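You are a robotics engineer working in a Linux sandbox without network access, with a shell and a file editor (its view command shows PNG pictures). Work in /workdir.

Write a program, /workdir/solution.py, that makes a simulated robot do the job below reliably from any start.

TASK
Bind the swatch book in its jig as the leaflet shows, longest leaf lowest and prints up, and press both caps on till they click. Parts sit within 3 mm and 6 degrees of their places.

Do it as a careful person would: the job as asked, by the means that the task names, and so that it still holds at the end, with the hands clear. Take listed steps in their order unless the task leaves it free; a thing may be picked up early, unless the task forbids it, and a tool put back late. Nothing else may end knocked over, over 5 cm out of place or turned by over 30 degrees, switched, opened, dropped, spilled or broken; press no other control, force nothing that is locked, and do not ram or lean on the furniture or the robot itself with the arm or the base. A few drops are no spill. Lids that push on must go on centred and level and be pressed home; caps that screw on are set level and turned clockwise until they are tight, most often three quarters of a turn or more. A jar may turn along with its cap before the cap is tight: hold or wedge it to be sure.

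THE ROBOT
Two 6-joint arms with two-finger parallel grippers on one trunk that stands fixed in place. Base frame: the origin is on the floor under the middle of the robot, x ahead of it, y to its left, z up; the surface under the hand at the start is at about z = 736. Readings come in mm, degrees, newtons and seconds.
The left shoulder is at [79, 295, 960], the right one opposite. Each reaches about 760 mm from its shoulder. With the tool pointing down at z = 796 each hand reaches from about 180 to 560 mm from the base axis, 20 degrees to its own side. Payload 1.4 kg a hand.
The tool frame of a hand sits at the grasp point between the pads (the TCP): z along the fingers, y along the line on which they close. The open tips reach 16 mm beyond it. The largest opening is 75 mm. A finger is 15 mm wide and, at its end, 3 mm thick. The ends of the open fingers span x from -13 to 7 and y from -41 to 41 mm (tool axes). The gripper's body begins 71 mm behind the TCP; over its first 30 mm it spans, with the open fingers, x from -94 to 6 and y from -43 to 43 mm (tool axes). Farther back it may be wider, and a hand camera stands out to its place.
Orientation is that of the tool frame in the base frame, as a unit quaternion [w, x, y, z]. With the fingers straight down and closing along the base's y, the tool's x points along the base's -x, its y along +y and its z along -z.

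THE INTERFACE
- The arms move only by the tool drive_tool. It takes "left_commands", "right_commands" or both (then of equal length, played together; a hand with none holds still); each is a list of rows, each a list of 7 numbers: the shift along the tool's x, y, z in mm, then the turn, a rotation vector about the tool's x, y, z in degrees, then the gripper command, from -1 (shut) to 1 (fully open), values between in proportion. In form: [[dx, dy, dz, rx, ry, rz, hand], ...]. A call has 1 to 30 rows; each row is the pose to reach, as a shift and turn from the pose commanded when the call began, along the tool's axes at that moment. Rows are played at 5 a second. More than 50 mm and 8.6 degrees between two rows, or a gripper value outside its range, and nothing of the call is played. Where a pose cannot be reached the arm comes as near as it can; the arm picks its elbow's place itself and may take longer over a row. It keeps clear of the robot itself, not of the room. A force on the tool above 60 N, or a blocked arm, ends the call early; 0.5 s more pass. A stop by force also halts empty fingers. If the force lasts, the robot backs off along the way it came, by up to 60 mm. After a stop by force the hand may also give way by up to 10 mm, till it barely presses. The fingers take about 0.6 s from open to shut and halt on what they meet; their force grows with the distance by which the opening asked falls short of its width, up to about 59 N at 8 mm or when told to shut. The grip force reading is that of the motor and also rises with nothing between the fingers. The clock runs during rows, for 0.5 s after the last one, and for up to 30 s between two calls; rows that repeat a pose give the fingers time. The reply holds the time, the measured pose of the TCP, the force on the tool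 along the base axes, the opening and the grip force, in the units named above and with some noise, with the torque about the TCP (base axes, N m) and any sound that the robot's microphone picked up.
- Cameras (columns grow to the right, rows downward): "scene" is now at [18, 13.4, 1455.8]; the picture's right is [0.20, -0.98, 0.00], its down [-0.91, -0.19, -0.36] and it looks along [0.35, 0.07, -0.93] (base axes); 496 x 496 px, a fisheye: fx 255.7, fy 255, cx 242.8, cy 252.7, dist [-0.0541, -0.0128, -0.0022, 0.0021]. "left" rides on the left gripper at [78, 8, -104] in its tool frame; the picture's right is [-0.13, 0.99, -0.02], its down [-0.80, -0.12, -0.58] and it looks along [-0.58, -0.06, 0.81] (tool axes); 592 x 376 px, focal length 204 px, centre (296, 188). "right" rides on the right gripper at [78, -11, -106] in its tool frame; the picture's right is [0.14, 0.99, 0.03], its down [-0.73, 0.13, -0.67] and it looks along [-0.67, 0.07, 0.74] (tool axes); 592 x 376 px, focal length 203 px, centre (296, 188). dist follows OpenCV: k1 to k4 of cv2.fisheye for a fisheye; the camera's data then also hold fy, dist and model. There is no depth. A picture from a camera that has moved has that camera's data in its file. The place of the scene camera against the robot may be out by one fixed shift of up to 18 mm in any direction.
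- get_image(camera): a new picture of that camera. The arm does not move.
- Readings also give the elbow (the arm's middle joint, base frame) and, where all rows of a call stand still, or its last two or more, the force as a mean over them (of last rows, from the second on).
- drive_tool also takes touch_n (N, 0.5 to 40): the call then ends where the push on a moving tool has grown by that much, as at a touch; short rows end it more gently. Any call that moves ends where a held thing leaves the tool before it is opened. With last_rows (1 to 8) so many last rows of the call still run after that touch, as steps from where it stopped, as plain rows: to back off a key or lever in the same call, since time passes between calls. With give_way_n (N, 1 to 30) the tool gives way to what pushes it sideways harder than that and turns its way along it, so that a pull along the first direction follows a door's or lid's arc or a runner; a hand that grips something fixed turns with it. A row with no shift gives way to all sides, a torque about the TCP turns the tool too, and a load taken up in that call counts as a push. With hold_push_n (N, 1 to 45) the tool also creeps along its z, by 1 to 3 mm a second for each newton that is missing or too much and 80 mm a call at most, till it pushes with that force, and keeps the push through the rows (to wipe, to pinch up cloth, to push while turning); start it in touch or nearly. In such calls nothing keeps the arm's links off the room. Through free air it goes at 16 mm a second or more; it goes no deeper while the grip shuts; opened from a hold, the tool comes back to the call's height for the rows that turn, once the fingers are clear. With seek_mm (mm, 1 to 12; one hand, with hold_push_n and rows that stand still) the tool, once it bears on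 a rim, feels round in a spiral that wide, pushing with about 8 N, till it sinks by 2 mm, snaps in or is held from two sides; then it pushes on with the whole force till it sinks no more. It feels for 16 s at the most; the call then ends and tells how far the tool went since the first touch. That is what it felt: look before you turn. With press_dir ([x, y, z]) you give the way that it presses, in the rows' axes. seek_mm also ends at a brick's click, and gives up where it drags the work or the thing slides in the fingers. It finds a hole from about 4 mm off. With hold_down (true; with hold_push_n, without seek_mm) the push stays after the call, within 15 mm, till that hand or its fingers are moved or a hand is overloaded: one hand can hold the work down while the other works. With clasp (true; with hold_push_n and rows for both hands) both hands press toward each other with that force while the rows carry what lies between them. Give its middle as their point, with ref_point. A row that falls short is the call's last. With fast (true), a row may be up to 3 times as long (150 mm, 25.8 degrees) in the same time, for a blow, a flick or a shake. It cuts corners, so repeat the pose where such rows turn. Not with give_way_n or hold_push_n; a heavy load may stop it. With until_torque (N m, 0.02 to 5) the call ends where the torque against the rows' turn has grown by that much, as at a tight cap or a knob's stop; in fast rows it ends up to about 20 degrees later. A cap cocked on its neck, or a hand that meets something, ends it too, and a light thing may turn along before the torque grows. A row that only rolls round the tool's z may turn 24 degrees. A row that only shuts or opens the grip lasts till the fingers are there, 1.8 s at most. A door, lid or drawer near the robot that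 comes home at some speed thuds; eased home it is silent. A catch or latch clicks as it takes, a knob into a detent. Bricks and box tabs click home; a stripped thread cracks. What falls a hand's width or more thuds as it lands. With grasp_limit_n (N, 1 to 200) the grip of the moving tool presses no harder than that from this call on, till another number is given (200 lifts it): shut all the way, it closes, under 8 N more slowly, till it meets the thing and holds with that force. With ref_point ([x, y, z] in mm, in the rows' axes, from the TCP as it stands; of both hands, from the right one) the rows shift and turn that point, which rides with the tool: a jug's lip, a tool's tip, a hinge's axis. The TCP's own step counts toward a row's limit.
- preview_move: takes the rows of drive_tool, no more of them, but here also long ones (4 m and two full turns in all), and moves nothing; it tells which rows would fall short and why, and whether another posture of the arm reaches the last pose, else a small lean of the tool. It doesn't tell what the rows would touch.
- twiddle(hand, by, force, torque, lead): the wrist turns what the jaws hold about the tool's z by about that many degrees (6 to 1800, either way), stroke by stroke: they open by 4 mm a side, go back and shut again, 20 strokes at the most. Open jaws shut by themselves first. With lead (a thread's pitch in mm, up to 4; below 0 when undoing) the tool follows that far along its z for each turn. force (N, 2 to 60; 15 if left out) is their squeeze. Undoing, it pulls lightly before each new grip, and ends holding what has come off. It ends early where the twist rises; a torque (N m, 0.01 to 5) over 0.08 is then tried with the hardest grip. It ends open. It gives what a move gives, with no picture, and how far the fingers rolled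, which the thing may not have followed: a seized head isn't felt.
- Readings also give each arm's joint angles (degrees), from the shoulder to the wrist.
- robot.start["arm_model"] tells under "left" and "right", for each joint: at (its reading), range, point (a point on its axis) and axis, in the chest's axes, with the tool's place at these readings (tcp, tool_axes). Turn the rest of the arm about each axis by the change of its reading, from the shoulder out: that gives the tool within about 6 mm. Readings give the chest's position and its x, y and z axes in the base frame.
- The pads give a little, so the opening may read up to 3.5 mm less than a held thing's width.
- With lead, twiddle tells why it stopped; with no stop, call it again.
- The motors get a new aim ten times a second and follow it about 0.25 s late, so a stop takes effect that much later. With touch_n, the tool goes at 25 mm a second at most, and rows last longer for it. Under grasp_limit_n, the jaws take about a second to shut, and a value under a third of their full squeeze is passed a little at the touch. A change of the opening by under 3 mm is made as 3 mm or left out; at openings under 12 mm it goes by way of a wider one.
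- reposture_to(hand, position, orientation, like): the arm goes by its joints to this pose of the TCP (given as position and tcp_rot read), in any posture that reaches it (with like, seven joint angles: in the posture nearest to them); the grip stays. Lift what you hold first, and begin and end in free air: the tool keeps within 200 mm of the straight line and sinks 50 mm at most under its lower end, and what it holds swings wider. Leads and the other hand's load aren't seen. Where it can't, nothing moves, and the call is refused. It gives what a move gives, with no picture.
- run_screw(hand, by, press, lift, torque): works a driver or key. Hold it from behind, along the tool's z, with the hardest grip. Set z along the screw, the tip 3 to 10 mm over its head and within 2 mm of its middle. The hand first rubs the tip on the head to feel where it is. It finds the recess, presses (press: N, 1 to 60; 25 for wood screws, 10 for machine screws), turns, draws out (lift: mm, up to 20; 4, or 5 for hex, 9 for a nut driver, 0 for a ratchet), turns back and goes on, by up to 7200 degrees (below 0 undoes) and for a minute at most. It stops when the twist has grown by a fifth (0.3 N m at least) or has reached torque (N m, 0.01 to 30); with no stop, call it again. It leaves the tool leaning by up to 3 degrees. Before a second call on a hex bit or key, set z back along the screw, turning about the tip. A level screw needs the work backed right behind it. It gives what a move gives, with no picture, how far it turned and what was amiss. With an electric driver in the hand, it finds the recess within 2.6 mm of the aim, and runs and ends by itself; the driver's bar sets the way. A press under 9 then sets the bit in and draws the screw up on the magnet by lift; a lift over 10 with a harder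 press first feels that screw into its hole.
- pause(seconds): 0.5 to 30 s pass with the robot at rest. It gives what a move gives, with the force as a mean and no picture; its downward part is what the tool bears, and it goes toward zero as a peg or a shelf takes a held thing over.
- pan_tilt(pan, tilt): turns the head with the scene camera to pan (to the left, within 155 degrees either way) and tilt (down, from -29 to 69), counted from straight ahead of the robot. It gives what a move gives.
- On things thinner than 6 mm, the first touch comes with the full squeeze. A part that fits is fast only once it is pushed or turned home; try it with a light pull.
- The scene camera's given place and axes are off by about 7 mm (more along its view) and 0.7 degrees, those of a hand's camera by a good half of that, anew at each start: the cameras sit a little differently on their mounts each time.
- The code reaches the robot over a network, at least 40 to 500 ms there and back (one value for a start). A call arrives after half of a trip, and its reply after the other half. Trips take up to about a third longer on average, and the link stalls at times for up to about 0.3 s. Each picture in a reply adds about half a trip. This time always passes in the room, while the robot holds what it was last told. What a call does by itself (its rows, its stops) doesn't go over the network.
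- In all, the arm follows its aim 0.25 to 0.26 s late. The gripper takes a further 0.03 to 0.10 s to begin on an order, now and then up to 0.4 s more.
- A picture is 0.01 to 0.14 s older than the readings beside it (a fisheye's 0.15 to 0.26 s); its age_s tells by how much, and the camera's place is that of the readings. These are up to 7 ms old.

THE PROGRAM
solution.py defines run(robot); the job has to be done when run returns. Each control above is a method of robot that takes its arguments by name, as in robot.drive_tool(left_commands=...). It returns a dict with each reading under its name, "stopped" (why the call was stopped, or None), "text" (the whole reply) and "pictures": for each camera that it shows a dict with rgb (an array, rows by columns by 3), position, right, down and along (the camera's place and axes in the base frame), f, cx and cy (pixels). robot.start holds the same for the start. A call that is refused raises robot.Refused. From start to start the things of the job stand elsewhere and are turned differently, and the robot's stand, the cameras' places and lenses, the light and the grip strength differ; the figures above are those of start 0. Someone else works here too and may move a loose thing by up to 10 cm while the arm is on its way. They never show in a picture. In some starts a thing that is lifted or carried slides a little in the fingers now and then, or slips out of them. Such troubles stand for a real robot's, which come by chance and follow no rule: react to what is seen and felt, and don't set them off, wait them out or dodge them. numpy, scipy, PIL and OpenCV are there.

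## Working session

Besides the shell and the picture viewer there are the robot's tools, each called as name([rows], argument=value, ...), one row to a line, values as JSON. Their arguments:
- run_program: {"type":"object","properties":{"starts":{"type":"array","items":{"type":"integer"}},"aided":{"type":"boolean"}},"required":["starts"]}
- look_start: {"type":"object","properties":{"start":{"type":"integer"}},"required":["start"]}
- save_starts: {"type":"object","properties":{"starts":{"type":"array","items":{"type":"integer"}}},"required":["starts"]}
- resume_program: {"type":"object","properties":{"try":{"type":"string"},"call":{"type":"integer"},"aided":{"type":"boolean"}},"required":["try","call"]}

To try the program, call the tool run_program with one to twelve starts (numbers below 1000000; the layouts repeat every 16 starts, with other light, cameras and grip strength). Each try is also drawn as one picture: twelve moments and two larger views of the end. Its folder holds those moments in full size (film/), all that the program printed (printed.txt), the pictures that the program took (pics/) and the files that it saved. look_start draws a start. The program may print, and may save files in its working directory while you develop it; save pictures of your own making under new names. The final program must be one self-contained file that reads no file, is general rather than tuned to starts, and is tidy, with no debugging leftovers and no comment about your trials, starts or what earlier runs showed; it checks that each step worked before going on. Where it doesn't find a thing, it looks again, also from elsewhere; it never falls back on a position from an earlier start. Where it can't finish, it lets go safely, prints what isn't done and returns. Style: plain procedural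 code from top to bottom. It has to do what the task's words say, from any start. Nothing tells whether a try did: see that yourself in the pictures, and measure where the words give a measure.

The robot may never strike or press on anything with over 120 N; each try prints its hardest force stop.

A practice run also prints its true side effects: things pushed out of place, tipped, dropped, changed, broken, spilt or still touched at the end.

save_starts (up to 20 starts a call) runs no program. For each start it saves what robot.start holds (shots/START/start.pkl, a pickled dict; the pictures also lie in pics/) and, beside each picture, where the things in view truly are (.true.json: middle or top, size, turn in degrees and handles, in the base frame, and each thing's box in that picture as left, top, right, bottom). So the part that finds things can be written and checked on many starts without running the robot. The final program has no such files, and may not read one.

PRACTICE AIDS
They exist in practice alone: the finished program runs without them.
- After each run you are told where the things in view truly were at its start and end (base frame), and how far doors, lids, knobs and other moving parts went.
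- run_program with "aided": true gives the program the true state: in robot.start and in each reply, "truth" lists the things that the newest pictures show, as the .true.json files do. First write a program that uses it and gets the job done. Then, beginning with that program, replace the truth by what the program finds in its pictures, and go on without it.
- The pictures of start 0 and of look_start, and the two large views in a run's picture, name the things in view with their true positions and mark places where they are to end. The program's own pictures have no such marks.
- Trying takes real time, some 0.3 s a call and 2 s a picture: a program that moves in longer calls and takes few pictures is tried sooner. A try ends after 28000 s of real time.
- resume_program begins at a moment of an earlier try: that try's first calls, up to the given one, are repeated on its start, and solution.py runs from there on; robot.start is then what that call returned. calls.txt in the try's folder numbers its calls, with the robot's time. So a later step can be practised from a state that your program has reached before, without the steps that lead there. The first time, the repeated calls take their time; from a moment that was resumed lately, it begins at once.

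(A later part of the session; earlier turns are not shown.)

run_program(starts=[3029,3030,3031,3032,3033,3034,3035,3036,3037,3038,3039,3040])

```text
start 3029: the program ran to its end; ended at 1126 s after 812 calls; force stops 0; side effects: none; picture: runs/071_start3029/film.png
truly, at the start (base frame, mm): floral swatch leaf middle [328.0, 395.0, 759.0], turned -92.0 degrees; striped swatch leaf middle [291.0, -244.0, 758.0], turned 78.0 degrees; spotted swatch leaf middle [424.0, 392.0, 759.0], turned -92.0 degrees; zigzag swatch leaf middle [234.0, 398.0, 759.0], turned -110.0 degrees; title cover middle [374.0, -262.0, 758.0], turned 90.0 degrees; post cap middle [619.0, -208.0, 743.0], turned -4.0 degrees; post cap middle [529.0, 33.0, 743.0], turned -134.0 degrees; long leaf rest middle [328.0, 395.0, 747.0], turned -92.0 degrees; short leaf rest middle [334.0, -253.0, 746.0], turned -102.0 degrees; back cover middle [390.0, 52.0, 759.0], turned -85.0 degrees; leaflet middle [685.0, 116.0, 870.0], turned -90.0 degrees
truly, at the end (base frame, mm): floral swatch leaf middle [389.0, 54.0, 749.0], turned -85.0 degrees; striped swatch leaf middle [387.0, 71.0, 753.0], turned -85.0 degrees; spotted swatch leaf middle [385.0, 89.0, 757.0], turned -85.0 degrees; zigzag swatch leaf middle [383.0, 106.0, 761.0], turned -85.0 degrees; title cover middle [383.0, 124.0, 765.0], turned -85.0 degrees; long leaf rest middle [330.0, 391.0, 747.0], turned -91.0 degrees; short leaf rest middle [331.0, -257.0, 746.0], turned -101.0 degrees
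striped leaf: not where it was expected
The book is bound, and both caps have clicked.

start 3030: the program ran to its end; ended at 1200 s after 656 calls; force stops 0; side effects: none; picture: runs/071_start3030/film.png
truly, at the start (base frame, mm): floral swatch leaf middle [433.0, 346.0, 755.0], turned -106.0 degrees; striped swatch leaf middle [360.0, -192.0, 755.0], turned 97.0 degrees; spotted swatch leaf middle [519.0, 321.0, 755.0], turned -106.0 degrees; zigzag swatch leaf middle [336.0, 392.0, 755.0], turned -121.0 degrees; title cover middle [471.0, -172.0, 755.0], turned -88.0 degrees; post cap middle [398.0, -63.0, 741.0], turned -162.0 degrees; post cap middle [493.0, -291.0, 741.0], turned -6.0 degrees; back cover middle [452.0, 66.0, 757.0], turned -85.0 degrees; long leaf rest middle [433.0, 346.0, 743.0], turned -106.0 degrees; leaflet middle [661.0, 12.0, 863.0], turned -74.0 degrees; short leaf rest middle [423.0, -173.0, 743.0], turned -85.0 degrees
truly, at the end (base frame, mm): floral swatch leaf middle [451.0, 70.0, 747.0], turned -84.0 degrees; striped swatch leaf middle [449.0, 87.0, 751.0], turned -84.0 degrees; spotted swatch leaf middle [448.0, 103.0, 755.0], turned -84.0 degrees; zigzag swatch leaf middle [446.0, 121.0, 759.0], turned -84.0 degrees; title cover middle [444.0, 138.0, 763.0], turned -85.0 degrees; long leaf rest middle [441.0, 348.0, 743.0], turned -104.0 degrees; short leaf rest middle [423.0, -173.0, 743.0], turned -84.0 degrees
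The book is bound, and both caps have clicked.

start 3031: the program ran to its end; ended at 1352 s after 575 calls; force stops 0; side effects: none; picture: runs/071_start3031/film.png
truly, at the start (base frame, mm): floral swatch leaf middle [390.0, 205.0, 753.0], turned -84.0 degrees; striped swatch leaf middle [365.0, -394.0, 754.0], turned 124.0 degrees; spotted swatch leaf middle [476.0, 214.0, 753.0], turned -84.0 degrees; zigzag swatch leaf middle [327.0, 161.0, 753.0], turned -75.0 degrees; title cover middle [451.0, -346.0, 754.0], turned 125.0 degrees; post cap middle [361.0, -201.0, 739.0], turned -78.0 degrees; short leaf rest middle [414.0, -375.0, 742.0], turned -54.0 degrees; long leaf rest middle [408.0, 185.0, 741.0], turned -74.0 degrees
truly, at the end (base frame, mm): floral swatch leaf middle [434.0, -62.0, 745.0], turned -86.0 degrees; striped swatch leaf middle [432.0, -45.0, 748.0], turned -86.0 degrees; spotted swatch leaf middle [431.0, -29.0, 752.0], turned -86.0 degrees; zigzag swatch leaf middle [431.0, -12.0, 756.0], turned -84.0 degrees; title cover middle [428.0, 4.0, 759.0], turned -86.0 degrees; post cap middle [414.0, 26.0, 769.0], turned -155.0 degrees; post cap middle [440.0, 27.0, 769.0], turned 112.0 degrees; short leaf rest middle [418.0, -370.0, 742.0], turned -54.0 degrees; long leaf rest middle [414.0, 187.0, 741.0], turned -75.0 degrees
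cap: not where it was expected
The book is bound, and both caps have clicked.

start 3032: the program ran to its end; ended at 1634 s after 568 calls; force stops 0; side effects: none; picture: runs/071_start3032/film.png
truly, at the start (base frame, mm): floral swatch leaf middle [493.0, 255.0, 761.0], turned -102.0 degrees; striped swatch leaf middle [477.0, -331.0, 760.0], turned 72.0 degrees; spotted swatch leaf middle [577.0, 237.0, 761.0], turned -102.0 degrees; zigzag swatch leaf middle [409.0, 274.0, 761.0], turned -102.0 degrees; title cover middle [556.0, -381.0, 760.0], turned -131.0 degrees; post cap middle [582.0, -497.0, 745.0], turned -155.0 degrees; post cap middle [548.0, -194.0, 745.0], turned -3.0 degrees; long leaf rest middle [493.0, 255.0, 748.0], turned -102.0 degrees; short leaf rest middle [519.0, -355.0, 748.0], turned -126.0 degrees
truly, at the end (base frame, mm): floral swatch leaf middle [471.0, -58.0, 751.0], turned -87.0 degrees; striped swatch leaf middle [469.0, -42.0, 755.0], turned -88.0 degrees; spotted swatch leaf middle [469.0, -24.0, 758.0], turned -88.0 degrees; zigzag swatch leaf middle [468.0, -8.0, 762.0], turned -88.0 degrees; title cover middle [467.0, 9.0, 766.0], turned -88.0 degrees; post cap middle [479.0, 33.0, 776.0], turned -101.0 degrees; post cap middle [452.0, 32.0, 776.0], turned 17.0 degrees; short leaf rest middle [513.0, -354.0, 748.0], turned -127.0 degrees; long leaf rest middle [493.0, 255.0, 748.0], turned -102.0 degrees
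The book is bound, and both caps have clicked.

start 3033: the program crashed; ended at 702 s after 454 calls; force stops 0; side effects: none; picture: runs/071_start3033/film.png
truly, at the start (base frame, mm): floral swatch leaf middle [360.0, 281.0, 754.0], turned -57.0 degrees; striped swatch leaf middle [311.0, -235.0, 751.0], turned 85.0 degrees; spotted swatch leaf middle [430.0, 328.0, 754.0], turned -57.0 degrees; zigzag swatch leaf middle [290.0, 235.0, 754.0], turned -57.0 degrees; title cover middle [400.0, -227.0, 751.0], turned 83.0 degrees; post cap middle [373.0, -375.0, 738.0], turned -60.0 degrees; post cap middle [324.0, -109.0, 738.0], turned 158.0 degrees; long leaf rest middle [360.0, 281.0, 741.0], turned -57.0 degrees; short leaf rest middle [360.0, -219.0, 740.0], turned -103.0 degrees; back cover middle [402.0, 30.0, 754.0], turned -85.0 degrees; leaflet middle [694.0, 113.0, 855.0], turned -76.0 degrees
truly, at the end (base frame, mm): floral swatch leaf middle [402.0, 31.0, 744.0], turned -85.0 degrees; striped swatch leaf middle [401.0, 49.0, 748.0], turned -85.0 degrees; spotted swatch leaf middle [400.0, 67.0, 752.0], turned -85.0 degrees; zigzag swatch leaf middle [313.0, 198.0, 751.0], turned -63.0 degrees; title cover middle [397.0, -233.0, 751.0], turned 84.0 degrees; post cap middle [373.0, -375.0, 738.0], turned -60.0 degrees; long leaf rest middle [360.0, 281.0, 741.0], turned -57.0 degrees; back cover middle [402.0, 30.0, 754.0], turned -85.0 degrees; leaflet middle [694.0, 113.0, 855.0], turned -76.0 degrees; short leaf rest middle [359.0, -226.0, 740.0], turned -102.0 degrees
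striped leaf: stopped in row 7 (left hand): the held thing left the tool; the commanded pose is now the measured one
zigzag leaf: stopped in row 11 (left hand): the held thing left the tool; the commanded pose is now the measured one
Traceback (most recent call last):
  File "solution.py", line 1950, in run
    bind_leaf(job, name)
    ~~~~~~~~~^^^^^^^^^^^
  File "solution.py", line 1601, in bind_leaf
    place, view = find_leaf(job, name, place)
                  ~~~~~~~~~^^^^^^^^^^^^^^^^^^
  File "solution.py", line 1354, in find_leaf
    view = look_down(job, arm, middle, heading_of(guess), height, 30 + middle_of(job, name)[0])
  File "solution.py", line 914, in look_down
    go(job, arm, T)
    ~~^^^^^^^^^^^^^
  File "solution.py", line 904, in go
    travel(arm, T, job["table"] + 85)
    ~~~~~~^^^^^^^^^^^^^^^^^^^^^^^^^^^
  File "solution.py", line 859, in travel
    follow(arm, lines(way_out(arm, tool(arm), height + 40, True)), 3)
    ~~~~~~^^^^^^^^^^^^^^^^^^^^^^^^^^^^^^^^^^^^^^^^^^^^^^^^^^^^^^^^^^^
  File "solution.py", line 735, in follow
    play(arm, aims, hold)
    ~~~~^^^^^^^^^^^^^^^^^
  File "solution.py", line 711, in play
    for aim in np.clip(aims, *RANGE):
               ~~~~~~~^^^^^^^^^^^^^^
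ValueError: operands could not be broadcast together with shapes (0,) (6,) (6,)

start 3034: the program ran to its end; ended at 1303 s after 647 calls; force stops 0; side effects: none; picture: runs/071_start3034/film.png
truly, at the start (base frame, mm): floral swatch leaf middle [404.0, 260.0, 763.0], turned -105.0 degrees; striped swatch leaf middle [267.0, -261.0, 760.0], turned 75.0 degrees; spotted swatch leaf middle [489.0, 237.0, 763.0], turned -105.0 degrees; zigzag swatch leaf middle [315.0, 298.0, 763.0], turned -115.0 degrees; title cover middle [357.0, -260.0, 760.0], turned 86.0 degrees; post cap middle [446.0, -360.0, 747.0], turned -155.0 degrees; post cap middle [528.0, -385.0, 747.0], turned 172.0 degrees; short leaf rest middle [312.0, -248.0, 749.0], turned -106.0 degrees; back cover middle [386.0, -25.0, 763.0], turned -96.0 degrees; long leaf rest middle [404.0, 260.0, 750.0], turned -105.0 degrees; leaflet middle [683.0, 14.0, 878.0], turned -104.0 degrees
truly, at the end (base frame, mm): floral swatch leaf middle [385.0, -22.0, 753.0], turned -97.0 degrees; striped swatch leaf middle [387.0, -5.0, 757.0], turned -96.0 degrees; spotted swatch leaf middle [390.0, 12.0, 761.0], turned -96.0 degrees; zigzag swatch leaf middle [391.0, 29.0, 765.0], turned -96.0 degrees; title cover middle [393.0, 47.0, 769.0], turned -96.0 degrees; post cap middle [382.0, 73.0, 778.0], turned 166.0 degrees; post cap middle [410.0, 70.0, 778.0], turned -147.0 degrees; short leaf rest middle [312.0, -249.0, 749.0], turned -105.0 degrees; long leaf rest middle [404.0, 260.0, 750.0], turned -105.0 degrees
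The book is bound, and both caps have clicked.

start 3035: the program ran to its end; ended at 1510 s after 613 calls; force stops 0; side effects: none; picture: runs/071_start3035/film.png
truly, at the start (base frame, mm): floral swatch leaf middle [490.0, 263.0, 771.0], turned -67.0 degrees; striped swatch leaf middle [450.0, -300.0, 771.0], turned 111.0 degrees; spotted swatch leaf middle [572.0, 298.0, 771.0], turned -67.0 degrees; zigzag swatch leaf middle [394.0, 239.0, 771.0], turned -80.0 degrees; title cover middle [539.0, -267.0, 771.0], turned -56.0 degrees; post cap middle [351.0, 10.0, 756.0], turned -2.0 degrees; post cap middle [754.0, -247.0, 756.0], turned 69.0 degrees; short leaf rest middle [494.0, -284.0, 759.0], turned -69.0 degrees; long leaf rest middle [490.0, 263.0, 759.0], turned -67.0 degrees
truly, at the end (base frame, mm): floral swatch leaf middle [484.0, 2.0, 766.0], turned -97.0 degrees; striped swatch leaf middle [486.0, 21.0, 770.0], turned -97.0 degrees; spotted swatch leaf middle [488.0, 39.0, 774.0], turned -98.0 degrees; zigzag swatch leaf middle [491.0, 58.0, 779.0], turned -97.0 degrees; title cover middle [494.0, 76.0, 783.0], turned -95.0 degrees; post cap middle [481.0, 104.0, 793.0], turned -122.0 degrees; post cap middle [511.0, 100.0, 793.0], turned -92.0 degrees; short leaf rest middle [496.0, -282.0, 759.0], turned -69.0 degrees
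The book is bound, and both caps have clicked.

start 3036: the program ran to its end; ended at 1661 s after 700 calls; force stops 0; side effects: none; picture: runs/071_start3036/film.png
truly, at the start (base frame, mm): floral swatch leaf middle [509.0, 392.0, 766.0], turned -72.0 degrees; striped swatch leaf middle [365.0, -257.0, 767.0], turned 87.0 degrees; spotted swatch leaf middle [599.0, 421.0, 766.0], turned -72.0 degrees; zigzag swatch leaf middle [418.0, 362.0, 760.0], turned -72.0 degrees; title cover middle [453.0, -257.0, 767.0], turned 85.0 degrees; post cap middle [464.0, -374.0, 751.0], turned 77.0 degrees; post cap middle [485.0, -107.0, 751.0], turned -79.0 degrees; short leaf rest middle [410.0, -259.0, 755.0], turned -93.0 degrees; long leaf rest middle [521.0, 373.0, 754.0], turned -52.0 degrees
truly, at the end (base frame, mm): floral swatch leaf middle [481.0, 44.0, 757.0], turned -94.0 degrees; striped swatch leaf middle [482.0, 63.0, 761.0], turned -94.0 degrees; spotted swatch leaf middle [484.0, 79.0, 765.0], turned -94.0 degrees; zigzag swatch leaf middle [485.0, 97.0, 769.0], turned -94.0 degrees; title cover middle [487.0, 115.0, 773.0], turned -94.0 degrees; post cap middle [502.0, 138.0, 783.0], turned -52.0 degrees; post cap middle [474.0, 140.0, 783.0], turned -178.0 degrees; short leaf rest middle [410.0, -259.0, 755.0], turned -93.0 degrees; long leaf rest middle [519.0, 372.0, 754.0], turned -52.0 degrees
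The book is bound, and both caps have clicked.

start 3037: the program ran to its end; ended at 1561 s after 637 calls; force stops 0; side effects: none; picture: runs/071_start3037/film.png
truly, at the start (base frame, mm): floral swatch leaf middle [538.0, 334.0, 767.0], turned -68.0 degrees; striped swatch leaf middle [493.0, -352.0, 766.0], turned 100.0 degrees; spotted swatch leaf middle [624.0, 369.0, 767.0], turned -68.0 degrees; zigzag swatch leaf middle [430.0, 289.0, 767.0], turned -49.0 degrees; title cover middle [575.0, -346.0, 766.0], turned 117.0 degrees; post cap middle [578.0, -81.0, 752.0], turned -166.0 degrees; post cap middle [524.0, -201.0, 752.0], turned -107.0 degrees; short leaf rest middle [538.0, -362.0, 755.0], turned -63.0 degrees; long leaf rest middle [538.0, 334.0, 755.0], turned -68.0 degrees
truly, at the end (base frame, mm): floral swatch leaf middle [530.0, 6.0, 758.0], turned -92.0 degrees; striped swatch leaf middle [532.0, 23.0, 761.0], turned -92.0 degrees; spotted swatch leaf middle [532.0, 40.0, 765.0], turned -93.0 degrees; zigzag swatch leaf middle [532.0, 58.0, 769.0], turned -94.0 degrees; title cover middle [534.0, 74.0, 773.0], turned -93.0 degrees; post cap middle [548.0, 98.0, 783.0], turned -115.0 degrees; post cap middle [521.0, 100.0, 783.0], turned -107.0 degrees; short leaf rest middle [532.0, -363.0, 755.0], turned -65.0 degrees; long leaf rest middle [539.0, 334.0, 755.0], turned -68.0 degrees
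The book is bound, and both caps have clicked.

start 3038: the program ran to its end; ended at 2014 s after 930 calls; force stops 0; side effects: none; picture: runs/071_start3038/film.png
truly, at the start (base frame, mm): floral swatch leaf middle [455.0, 244.0, 760.0], turned -62.0 degrees; striped swatch leaf middle [386.0, -241.0, 760.0], turned 82.0 degrees; spotted swatch leaf middle [539.0, 289.0, 760.0], turned -62.0 degrees; zigzag swatch leaf middle [371.0, 199.0, 760.0], turned -62.0 degrees; title cover middle [471.0, -255.0, 760.0], turned -99.0 degrees; post cap middle [304.0, -202.0, 744.0], turned 29.0 degrees; post cap middle [412.0, 95.0, 744.0], turned -7.0 degrees; long leaf rest middle [455.0, 244.0, 748.0], turned -62.0 degrees; back cover middle [475.0, -11.0, 765.0], turned -93.0 degrees; short leaf rest middle [430.0, -247.0, 747.0], turned -98.0 degrees
truly, at the end (base frame, mm): floral swatch leaf middle [475.0, -7.0, 754.0], turned -93.0 degrees; striped swatch leaf middle [476.0, 11.0, 759.0], turned -93.0 degrees; spotted swatch leaf middle [477.0, 29.0, 763.0], turned -93.0 degrees; zigzag swatch leaf middle [479.0, 47.0, 767.0], turned -93.0 degrees; title cover middle [480.0, 66.0, 771.0], turned -93.0 degrees; post cap middle [495.0, 91.0, 782.0], turned 52.0 degrees; post cap middle [466.0, 93.0, 782.0], turned 33.0 degrees; long leaf rest middle [460.0, 247.0, 748.0], turned -62.0 degrees; short leaf rest middle [430.0, -247.0, 747.0], turned -98.0 degrees
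striped leaf: not where it was expected
striped leaf: not where it was expected
striped leaf: not where it was expected
striped leaf: not where it was expected
title cover: not where it was expected
title cover: not where it was expected
title cover: not where it was expected
title cover: not where it was expected
title cover: not where it was expected
title cover: not where it was expected
title cover: not where it was expected
title cover: not where it was expected
The book is bound, and both caps have clicked.

start 3039: the program ran to its end; ended at 1765 s after 821 calls; force stops 0; side effects: none; picture: runs/071_start3039/film.png
truly, at the start (base frame, mm): floral swatch leaf middle [529.0, 156.0, 757.0], turned -70.0 degrees; striped swatch leaf middle [421.0, -378.0, 757.0], turned 73.0 degrees; spotted swatch leaf middle [613.0, 187.0, 757.0], turned -70.0 degrees; zigzag swatch leaf middle [444.0, 126.0, 757.0], turned -70.0 degrees; title cover middle [510.0, -408.0, 757.0], turned -108.0 degrees; post cap middle [598.0, -326.0, 741.0], turned -83.0 degrees; post cap middle [389.0, -105.0, 741.0], turned -170.0 degrees; back cover middle [530.0, -109.0, 762.0], turned -93.0 degrees; short leaf rest middle [465.0, -391.0, 744.0], turned -107.0 degrees
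truly, at the end (base frame, mm): floral swatch leaf middle [536.0, -109.0, 751.0], turned -94.0 degrees; striped swatch leaf middle [537.0, -90.0, 755.0], turned -94.0 degrees; spotted swatch leaf middle [539.0, -71.0, 760.0], turned -94.0 degrees; zigzag swatch leaf middle [540.0, -53.0, 764.0], turned -94.0 degrees; title cover middle [541.0, -34.0, 768.0], turned -94.0 degrees; short leaf rest middle [466.0, -391.0, 744.0], turned -107.0 degrees
floral leaf: not where it was expected
The book is bound, and both caps have clicked.

start 3040: the program ran to its end; ended at 1245 s after 987 calls; force stops 0; side effects: none; picture: runs/071_start3040/film.png
truly, at the start (base frame, mm): floral swatch leaf middle [366.0, 336.0, 757.0], turned -69.0 degrees; striped swatch leaf middle [312.0, -209.0, 758.0], turned 80.0 degrees; spotted swatch leaf middle [452.0, 369.0, 753.0], turned -70.0 degrees; zigzag swatch leaf middle [281.0, 303.0, 741.0], turned -69.0 degrees; title cover middle [419.0, -199.0, 758.0], turned 99.0 degrees; post cap middle [290.0, -21.0, 744.0], turned -54.0 degrees; post cap middle [566.0, -248.0, 744.0], turned 26.0 degrees; back cover middle [381.0, 73.0, 764.0], turned -93.0 degrees; short leaf rest middle [377.0, -206.0, 746.0], turned -83.0 degrees; long leaf rest middle [405.0, 380.0, 745.0], turned -20.0 degrees; leaflet middle [716.0, 136.0, 864.0], turned -108.0 degrees
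truly, at the end (base frame, mm): floral swatch leaf middle [380.0, 75.0, 754.0], turned -93.0 degrees; striped swatch leaf middle [381.0, 95.0, 758.0], turned -93.0 degrees; spotted swatch leaf middle [382.0, 114.0, 762.0], turned -94.0 degrees; zigzag swatch leaf middle [383.0, 132.0, 766.0], turned -94.0 degrees; title cover middle [385.0, 151.0, 771.0], turned -94.0 degrees; long leaf rest middle [399.0, 384.0, 745.0], turned -18.0 degrees; short leaf rest middle [376.0, -206.0, 746.0], turned -83.0 degrees
floral leaf: the arm fell short
The book is bound, and both caps have clicked.
```

```bash
cd /workdir; cat final.sh; wc -l dev/{kin,vis,things,move,setup,hand,leaves,caps,job}.py; cat dev/move.py
```

```text
#!/bin/bash
cd /workdir; ./build.sh setup hand leaves caps job; sed -i '/#D$/d' solution.py; python3 -m py_compile solution.py; python3 dev/lint.py; awk 'length>120' solution.py
   99 dev/kin.py
  231 dev/vis.py
  263 dev/things.py
  338 dev/move.py
  181 dev/setup.py
  236 dev/hand.py
  339 dev/leaves.py
  281 dev/caps.py
   40 dev/job.py
 2008 total
# ---------------------------------------------------------------- moving and looking

TIP = 15.7  # the fingertips' reach beyond the TCP
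TIP_CORNERS = np.array([(-10, 0, TIP), (7, 0, TIP)])
EMPTY = 8.0  # shut fingers that are closer than this hold nothing
# Per joint: how far friction keeps it behind its command (going down, going up), the run-up from which it comes to
# rest repeatably, its range, and its stiffness in N mm a radian.
TRAIL = np.array([[-0.4, -1.8, -0.7, -0.75, -0.8, -0.75], [0.4, 1.35, 0.8, 0.6, 0.85, 0.75]])
RUN_UP = np.array([0.7, 0.9, 0.7, -1.7, 1.7, 1.0])
RANGE = np.array([[-140, -85, 10, -87.5, -87.5, -117.5], [140, 110, 165, 87.5, 87.5, 117.5]])
STIFFNESS = np.array([80, 76, 76, 11, 10, 10]) * 1000.0
SWING = 330.0  # this close to its base, a hand swings clear of what stands at the back of the table
NEAR = 280.0  # nearer than this, a rising or turning hand may meet the robot's body


class Setback(Exception):
    """A step did not work."""


def listen(arm, reply):
    """A cap snaps as it goes home, and pops if it comes loose again."""
    arm["heard"] += re.findall(r"\b(click|snap|pop)\b", reply["text"])


def read(arm, reply):
    hand, side = arm["hand"], SIDE[arm["hand"]]
    swing, lift, _, elbow, pitch, lean, roll = reply[hand + "_joint angles"]
    q = np.array([-side * swing, lift, elbow, pitch, side * (90 - lean), -side * roll])
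    q += np.linalg.pinv(slopes(arm, q)[:3]) @ (reply[hand + "_position"] - forward(arm, q)[:3, 3])
    arm.update(joints=q, posture=reply[hand + "_joint angles"], width=reply[hand + "_grip_width"],
               force=reply[hand + "_wrist_force"])
    listen(arm, reply)


def new_arm(robot, hand, heard):
    arm = arm_links(robot.start["arm_model"][hand], robot.start["chest position"])
    arm.update(robot=robot, hand=hand, error=np.zeros(6), kick=np.full((2, 6), 1.25), opening=OPEN, held=None,
               parked=False, adrift=False, hitches=[], heard=heard)
    read(arm, robot.start)
    mount = inv(tool(arm)) @ camera_pose(robot.start["pictures"][hand])
    arm.update(aim=arm["joints"], given_mount=mount, mount=mount, lens=robot.start["pictures"][hand])
    return arm


def tool(arm):
    return forward(arm, arm["joints"] + arm["error"])


def reaches(arm, T, margin=2):
    return joints_for(arm, T, arm["error"])[1] > margin


def strain(arm, T):
    """The cost of working at a pose: with its elbow nearly straight the arm is hard to steer."""
    return max(0, 62 - joints_for(arm, T, arm["error"])[0][2]) ** 2 / 60


def raised(T, height):
    return pose((0, 0, height)) @ T


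def tool_at(place, heading, pitch=0, roll=0):
    """The tool with its fingertips at a place and its camera toward heading; pitch brings the camera overhead."""
    return pose(place, (0, 0, heading)) @ pose(turn=(180 + roll, 0, 0)) @ pose(turn=(0, pitch, 0)) @ pose((0, 0, -TIP))


def heel(T):
    """How far a fingertip's lower corner lies below its middle."""
    return put(T, (0, 0, TIP))[2] - put(T, TIP_CORNERS)[:, 2].min()


def bearing(arm, point):
    return np.degrees(np.arctan2(*(point - arm["base"])[1::-1]))


def leaned(arm, T, pivot, lean):
    """T tipped about a pivot toward the arm, which lets the arm reach farther."""
    return pose(pivot, put(pose(turn=(0, 0, bearing(arm, pivot))), (0, -lean, 0))) @ pose(-pivot) @ T


def commands(arm, rows):
    steps = [inv(forward(arm, arm["aim"])) @ forward(arm, q) for q in rows]
    grip = 2 * arm["opening"] / OPEN - 1
    return {arm["hand"] + "_commands": [np.r_[step[:3, 3], turn_of(step), grip].tolist() for step in steps]}


def unhindered(arm, T):
    """Whether the arm keeps clear of the robot's own body at a pose and above it, with a little to spare."""
    def clear(height):
        row = joints_for(arm, pose((*(14 * inward / norm(inward)), height)) @ T, arm["error"])[0]
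        text = arm["robot"].preview_move(**commands(arm, [row]))["text"]
        return "no clear posture" not in text or "other arm" in text

    if any(norm((T - other)[:2, 3]) < 25 and norm(turn_of(inv(T) @ other)) < 12 for other in arm["hitches"]):
        return False
    x, y = abs(arm["base"][:2])
    inward = [x, np.clip(T[1, 3], -y, y)] - T[:2, 3]
    return T[0, 3] > 340 or all(clear(height) for height in (-8, 48, 20))


def regain_aim(arm):
    """Rows count from the commanded pose. After a call that ended early, command a known one."""
    T = forward(arm, arm["aim"])
    quaternion = np.roll(Rotation.from_matrix(T[:3, :3]).as_quat(), 1)
    try:
        read(arm, arm["robot"].reposture_to(hand=arm["hand"], position=T[:3, 3].tolist(),
                                            orientation=quaternion.tolist(), like=list(arm["posture"])))
        arm["adrift"] = False
    except arm["robot"].Refused as refusal:
        print(f"{arm['hand']} arm: {refusal}")


def play(arm, aims, hold=0, **options):
    """Command the joints through these angles, in as many rows as that takes."""
    rows = [arm["aim"]]
    for aim in np.clip(aims, *RANGE):
        step = inv(forward(arm, rows[-1])) @ forward(arm, aim)
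        count = max(norm(step[:3, 3]) / 42, norm(turn_of(step)) / 7.5, abs(aim - rows[-1]).max() / 7.5)
        rows += list(np.linspace(rows[-1], aim, int(count) + 2)[1:])
    rows = rows[1:] + rows[-1:] * hold
    while rows:
        reply = arm["robot"].drive_tool(**commands(arm, rows[:30]), **options)
        read(arm, reply)
        arm.update(aim=rows[:30][-1], parked=False)
        if reply["stopped"] or "out of reach" in reply["text"]:
            arm.update(aim=arm["joints"], adrift=True, hitches=arm["hitches"] + [tool(arm)] * ("body" in reply["text"]))
            raise Setback(reply["stopped"] or "the arm fell short")
        if arm["held"] is not None and arm["width"] < EMPTY:
            raise Setback("it slipped out of the fingers")
        rows = rows[30:]


def follow(arm, poses, hold=0):
    """Bring the tool through these poses, each joint commanded ahead by as much as it trails."""
    last, lead, aims = arm["joints"], arm["aim"] - arm["joints"], []
    for T in poses:
        q = joints_for(arm, T, arm["error"])[0]
        last, lead = q, np.clip(lead + 12 * (q - last), *TRAIL)
        aims.append(q + lead)
    play(arm, aims, hold)


def between(A, B, part):
    T = A @ pose(turn=part * turn_of(inv(A) @ B))
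    T[:3, 3] += part * (B - A)[:3, 3]
    return T


def eased(count):
    return (1 - np.cos(np.linspace(0, np.pi, int(count) + 5)[1:])) / 2


def line(A, B):
    return [between(A, B, part) for part in eased(max(norm((B - A)[:3, 3]) / 15, norm(turn_of(inv(A) @ B)) / 4))]


def lines(poses):
    return [X for A, B in zip(poses, poses[1:]) if norm(A - B) > 1 for X in line(A, B)]


def move(arm, T):
    follow(arm, line(tool(arm), T), 3)


def settle(arm, T):
    """Come down to a pose with every joint taking its run-up."""
    follow(arm, line(tool(arm), forward(arm, joints_for(arm, T)[0] - RUN_UP)), 1)
    move(arm, T)


def swung(arm, T, height):
    """The tool pose T raised by a turn of the shoulder alone."""
    q = joints_for(arm, T)[0]
    q[1] += height / slopes(arm, q)[2, 1]
    return forward(arm, q)


def point_of(arm):
    """What the hand aims with: the thing it holds, or else its fingertips."""
    return pose((0, 0, TIP)) if arm["held"] is None else arm["held"]


def above(arm, T):
    return ((tool(arm) - T) @ point_of(arm))[2, 3]


def tap_wrist(arm, T, rest, slack):
    """Tap the wrist joints, which stick when moved slowly, till the shoulder alone can bring the tool to T.

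    Returns the number of taps."""
    goal = T @ point_of(arm)
    for taps in range(8):
        q, now = arm["joints"], tool(arm) @ point_of(arm)
        J = slopes(arm, q + arm["error"], point_of(arm))[[0, 1, 2, 5]]
        need = np.linalg.solve(J[:, [1, 3, 4, 5]], np.r_[(goal - now)[:3, 3], turn_of(goal @ inv(now))[2]])
        need = np.r_[0, 0, 0, need[1:]]
        if norm(J @ need) < slack + 0.04 * taps:
            break
        need = np.clip(need, -0.6, 0.6) * (abs(need) * np.linalg.norm(J, axis=0) > slack / 2)
        rest, side = np.r_[rest[:3], (q + TRAIL.mean(0))[3:]], ((need > 0).astype(int), range(6))
        play(arm, [rest, rest + np.sign(need) * arm["kick"][side] + 2 * need, rest], 1)
        TAPS.append((SPY[0].n, arm["hand"], q, need, np.sign(need) * arm["kick"][side] + 2 * need, rest, arm["joints"]))  #D
        shortfall = np.sign(need) * np.clip(need + q - arm["joints"], -0.3, 0.3)
        arm["kick"][side] = np.clip(arm["kick"][side] + 0.7 * shortfall, 0.7, 1.9)
    return taps


def take_aim(arm, T, see, slack, rounds=3):
    """Look and tap in turns. see(T) tells by the hand's camera where the tool pose T lies.

    Returns that pose, and whether the aim is steady."""
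    rest = arm["joints"] + TRAIL.mean(0)
    for _ in range(rounds):
        T = see(T)
        off = six(inv(T @ point_of(arm)) @ tool(arm) @ point_of(arm))  #D
        taps = tap_wrist(arm, T, rest, slack)
        say(' hover', off, 'taps', taps, 'elbow', int(arm['joints'][2]))  #D
        if taps <= 1:
            break
    return T, taps <= 4


def line_up(arm, T, see, height, slack):
    """Hover this high over the tool pose T, from where the shoulder alone brings the tool to it. Returns T as seen."""
    for _ in range(3):
        settle(arm, swung(arm, T, height))
        T, steady = take_aim(arm, T, see, slack)
        if steady and abs(above(arm, T) - height) < 5:
            break
    return T


def dip(arm, T, depth):
    """Lower the tool by the shoulder to the height of T, and from there straight down.

    The straighter the elbow, the more of that way is lost in the shoulder's friction."""
    fall = above(arm, T) + np.clip((100 - arm["joints"][2]) / 27, -0.7, 2)
    way = [swung(arm, tool(arm), -fall * part) for part in (0.05, 0.1, 0.3, 0.55, 0.8, 1)]
    follow(arm, way + [raised(way[-1], -z) for z in np.linspace(0, depth, int(depth / 2.5) + 2)[1:]], 3)


def way_out(arm, T, height, swings):
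    """Poses that lead from T up to a height, and to where the hand is free to turn or to swing round the arm's base."""
    rise, out = max(0, height - T[2, 3]), (T[:3, 3] - arm["base"]) * [1, 1, 0]
    spare = min(T[0, 3] - NEAR, put(T, -arm["tool"])[0] + 75 - NEAR) - 30 * min(2, len(arm["hitches"]))
    top = pose((np.clip(-spare, 0, 0.6 * rise), 0, rise)) @ T
    if spare < 0:
        return [T, top, pose((-spare * (T[2, 3] < height + 110), 0, rise)) @ T]
    return [T, top, pose(-out * swings * np.clip(1 - SWING / norm(out), 0, spare / out[0])) @ top]


def route(arm, T, height, swings):
    """Poses that lead up to a height, round the arm's base, and down to T. A held thing stays level."""
    before, after = way_out(arm, tool(arm), height, swings), way_out(arm, T, height, swings)[::-1]
    slants = [inv(pose(X[:3, 3] * [1, 1, 0], (0, 0, heading_of(X)))) @ X for X in (before[-1], after[0])]
    first, last = (joints_for(arm, X)[0] for X in (before[-1], after[0]))
    arc = []
    for part in eased(abs(last - first).max() / 4):
        X = forward(arm, first + part * (last - first))
        arc.append(pose(X[:3, 3] * [1, 1, 0], (0, 0, heading_of(X))) @ between(*slants, part))
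    return lines(before) + arc + lines(after)


def travel(arm, T, height):
    """Go to a pose, with the arm drawn in on the way if that leads far round its base or beyond its reach."""
    if arm["adrift"]:
        follow(arm, lines(way_out(arm, tool(arm), height + 40, True)), 3)
        regain_aim(arm)
    way = route(arm, T, height, abs(bearing(arm, T[:3, 3]) - bearing(arm, tool(arm)[:3, 3])) > 8)
    follow(arm, way if all(reaches(arm, X, 0) for X in way) else route(arm, T, height, True), 3)
    lag = arm["aim"] - arm["joints"]
    if arm["adrift"] or abs(lag - np.clip(lag, *TRAIL)).max() > 1:
        say('REGAIN', arm['hand'], arm['adrift'], lag)  #D
        regain_aim(arm)


def grip_to(arm, opening, **options):
    arm["opening"] = min(opening, OPEN)
    play(arm, [arm["aim"]], 1 if opening else 4, **options)


def balanced(view, table):
    view["clear"] = np.pad(view["clear"][2:-2, 2:-2], 2)
    view["colour"] = (view["rgb"] / table_colour(view, table)).astype(np.float32)
    view["wood"] = soft(view, "wood")
    return view


def look(job, arm):
    reply = job["robot"].get_image(camera=arm["hand"])
    view = dict(reply["pictures"][arm["hand"]])
    listen(arm, reply)
    arm["joints"] = joints_for(arm, camera_pose(view) @ inv(arm["given_mount"]))[0]
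    view.update(joints=arm["joints"], pose=tool(arm) @ arm["mount"],
                clear=beside_gripper(view, arm["mount"], arm["width"]))
    return balanced(view, job["table"])


def park(job, arm):
    """Put an arm aside, commanded to just where it rests, as a stop of the other arm would leave it."""
    if not arm["parked"]:
        side = SIDE[arm["hand"]]
        travel(arm, tool_at((200, 500 * side, job["table"] + 200), 180 + 55 * side), job["table"] + 120)
        play(arm, [arm["joints"]])
        arm["parked"] = True


def go(job, arm, T):
    """Travel clear of the things on the table, with the other arm out of the way."""
    for other in job["arms"]:
        if other is not arm:
            park(job, other)
    travel(arm, T, job["table"] + 85)


def look_down(job, arm, point, heading, height, back=35, pitch=15):
    """A view of a point past the open fingers, from the pose in reach that is most like the one asked for."""
    choices = itertools.product(range(-12, 61, 3), range(-180, 180, 10))
    for lean, turn in sorted(choices, key=lambda c: 4 * abs(c[0]) + abs(c[1])):
        T = leaned(arm, pose(point, (0, 0, heading + turn)) @ tool_at((-back, 0, height), 0, pitch), point, lean)
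        if reaches(arm, T, 3) and unhindered(arm, T):
            arm["opening"] = OPEN
            go(job, arm, T)
            view = look(job, arm)
            view["tinted"] = soft(view, "tinted")
            return view
    raise Setback("out of reach")


def survey(job):
    """The whole table as the head's camera sees it."""
    for arm in job["arms"]:
        park(job, arm)
    view = dict(job["robot"].get_image(camera="scene")["pictures"]["scene"])
    view.update(pose=job["head_error"] @ camera_pose(view), clear=np.ones(view["rgb"].shape[:2], np.float32))
    if job["leaflet"] is not None:
        hide(view["clear"], pixels(view, put(inv(view["pose"]), job["leaflet"])))
    return balanced(view, job["table"])
```

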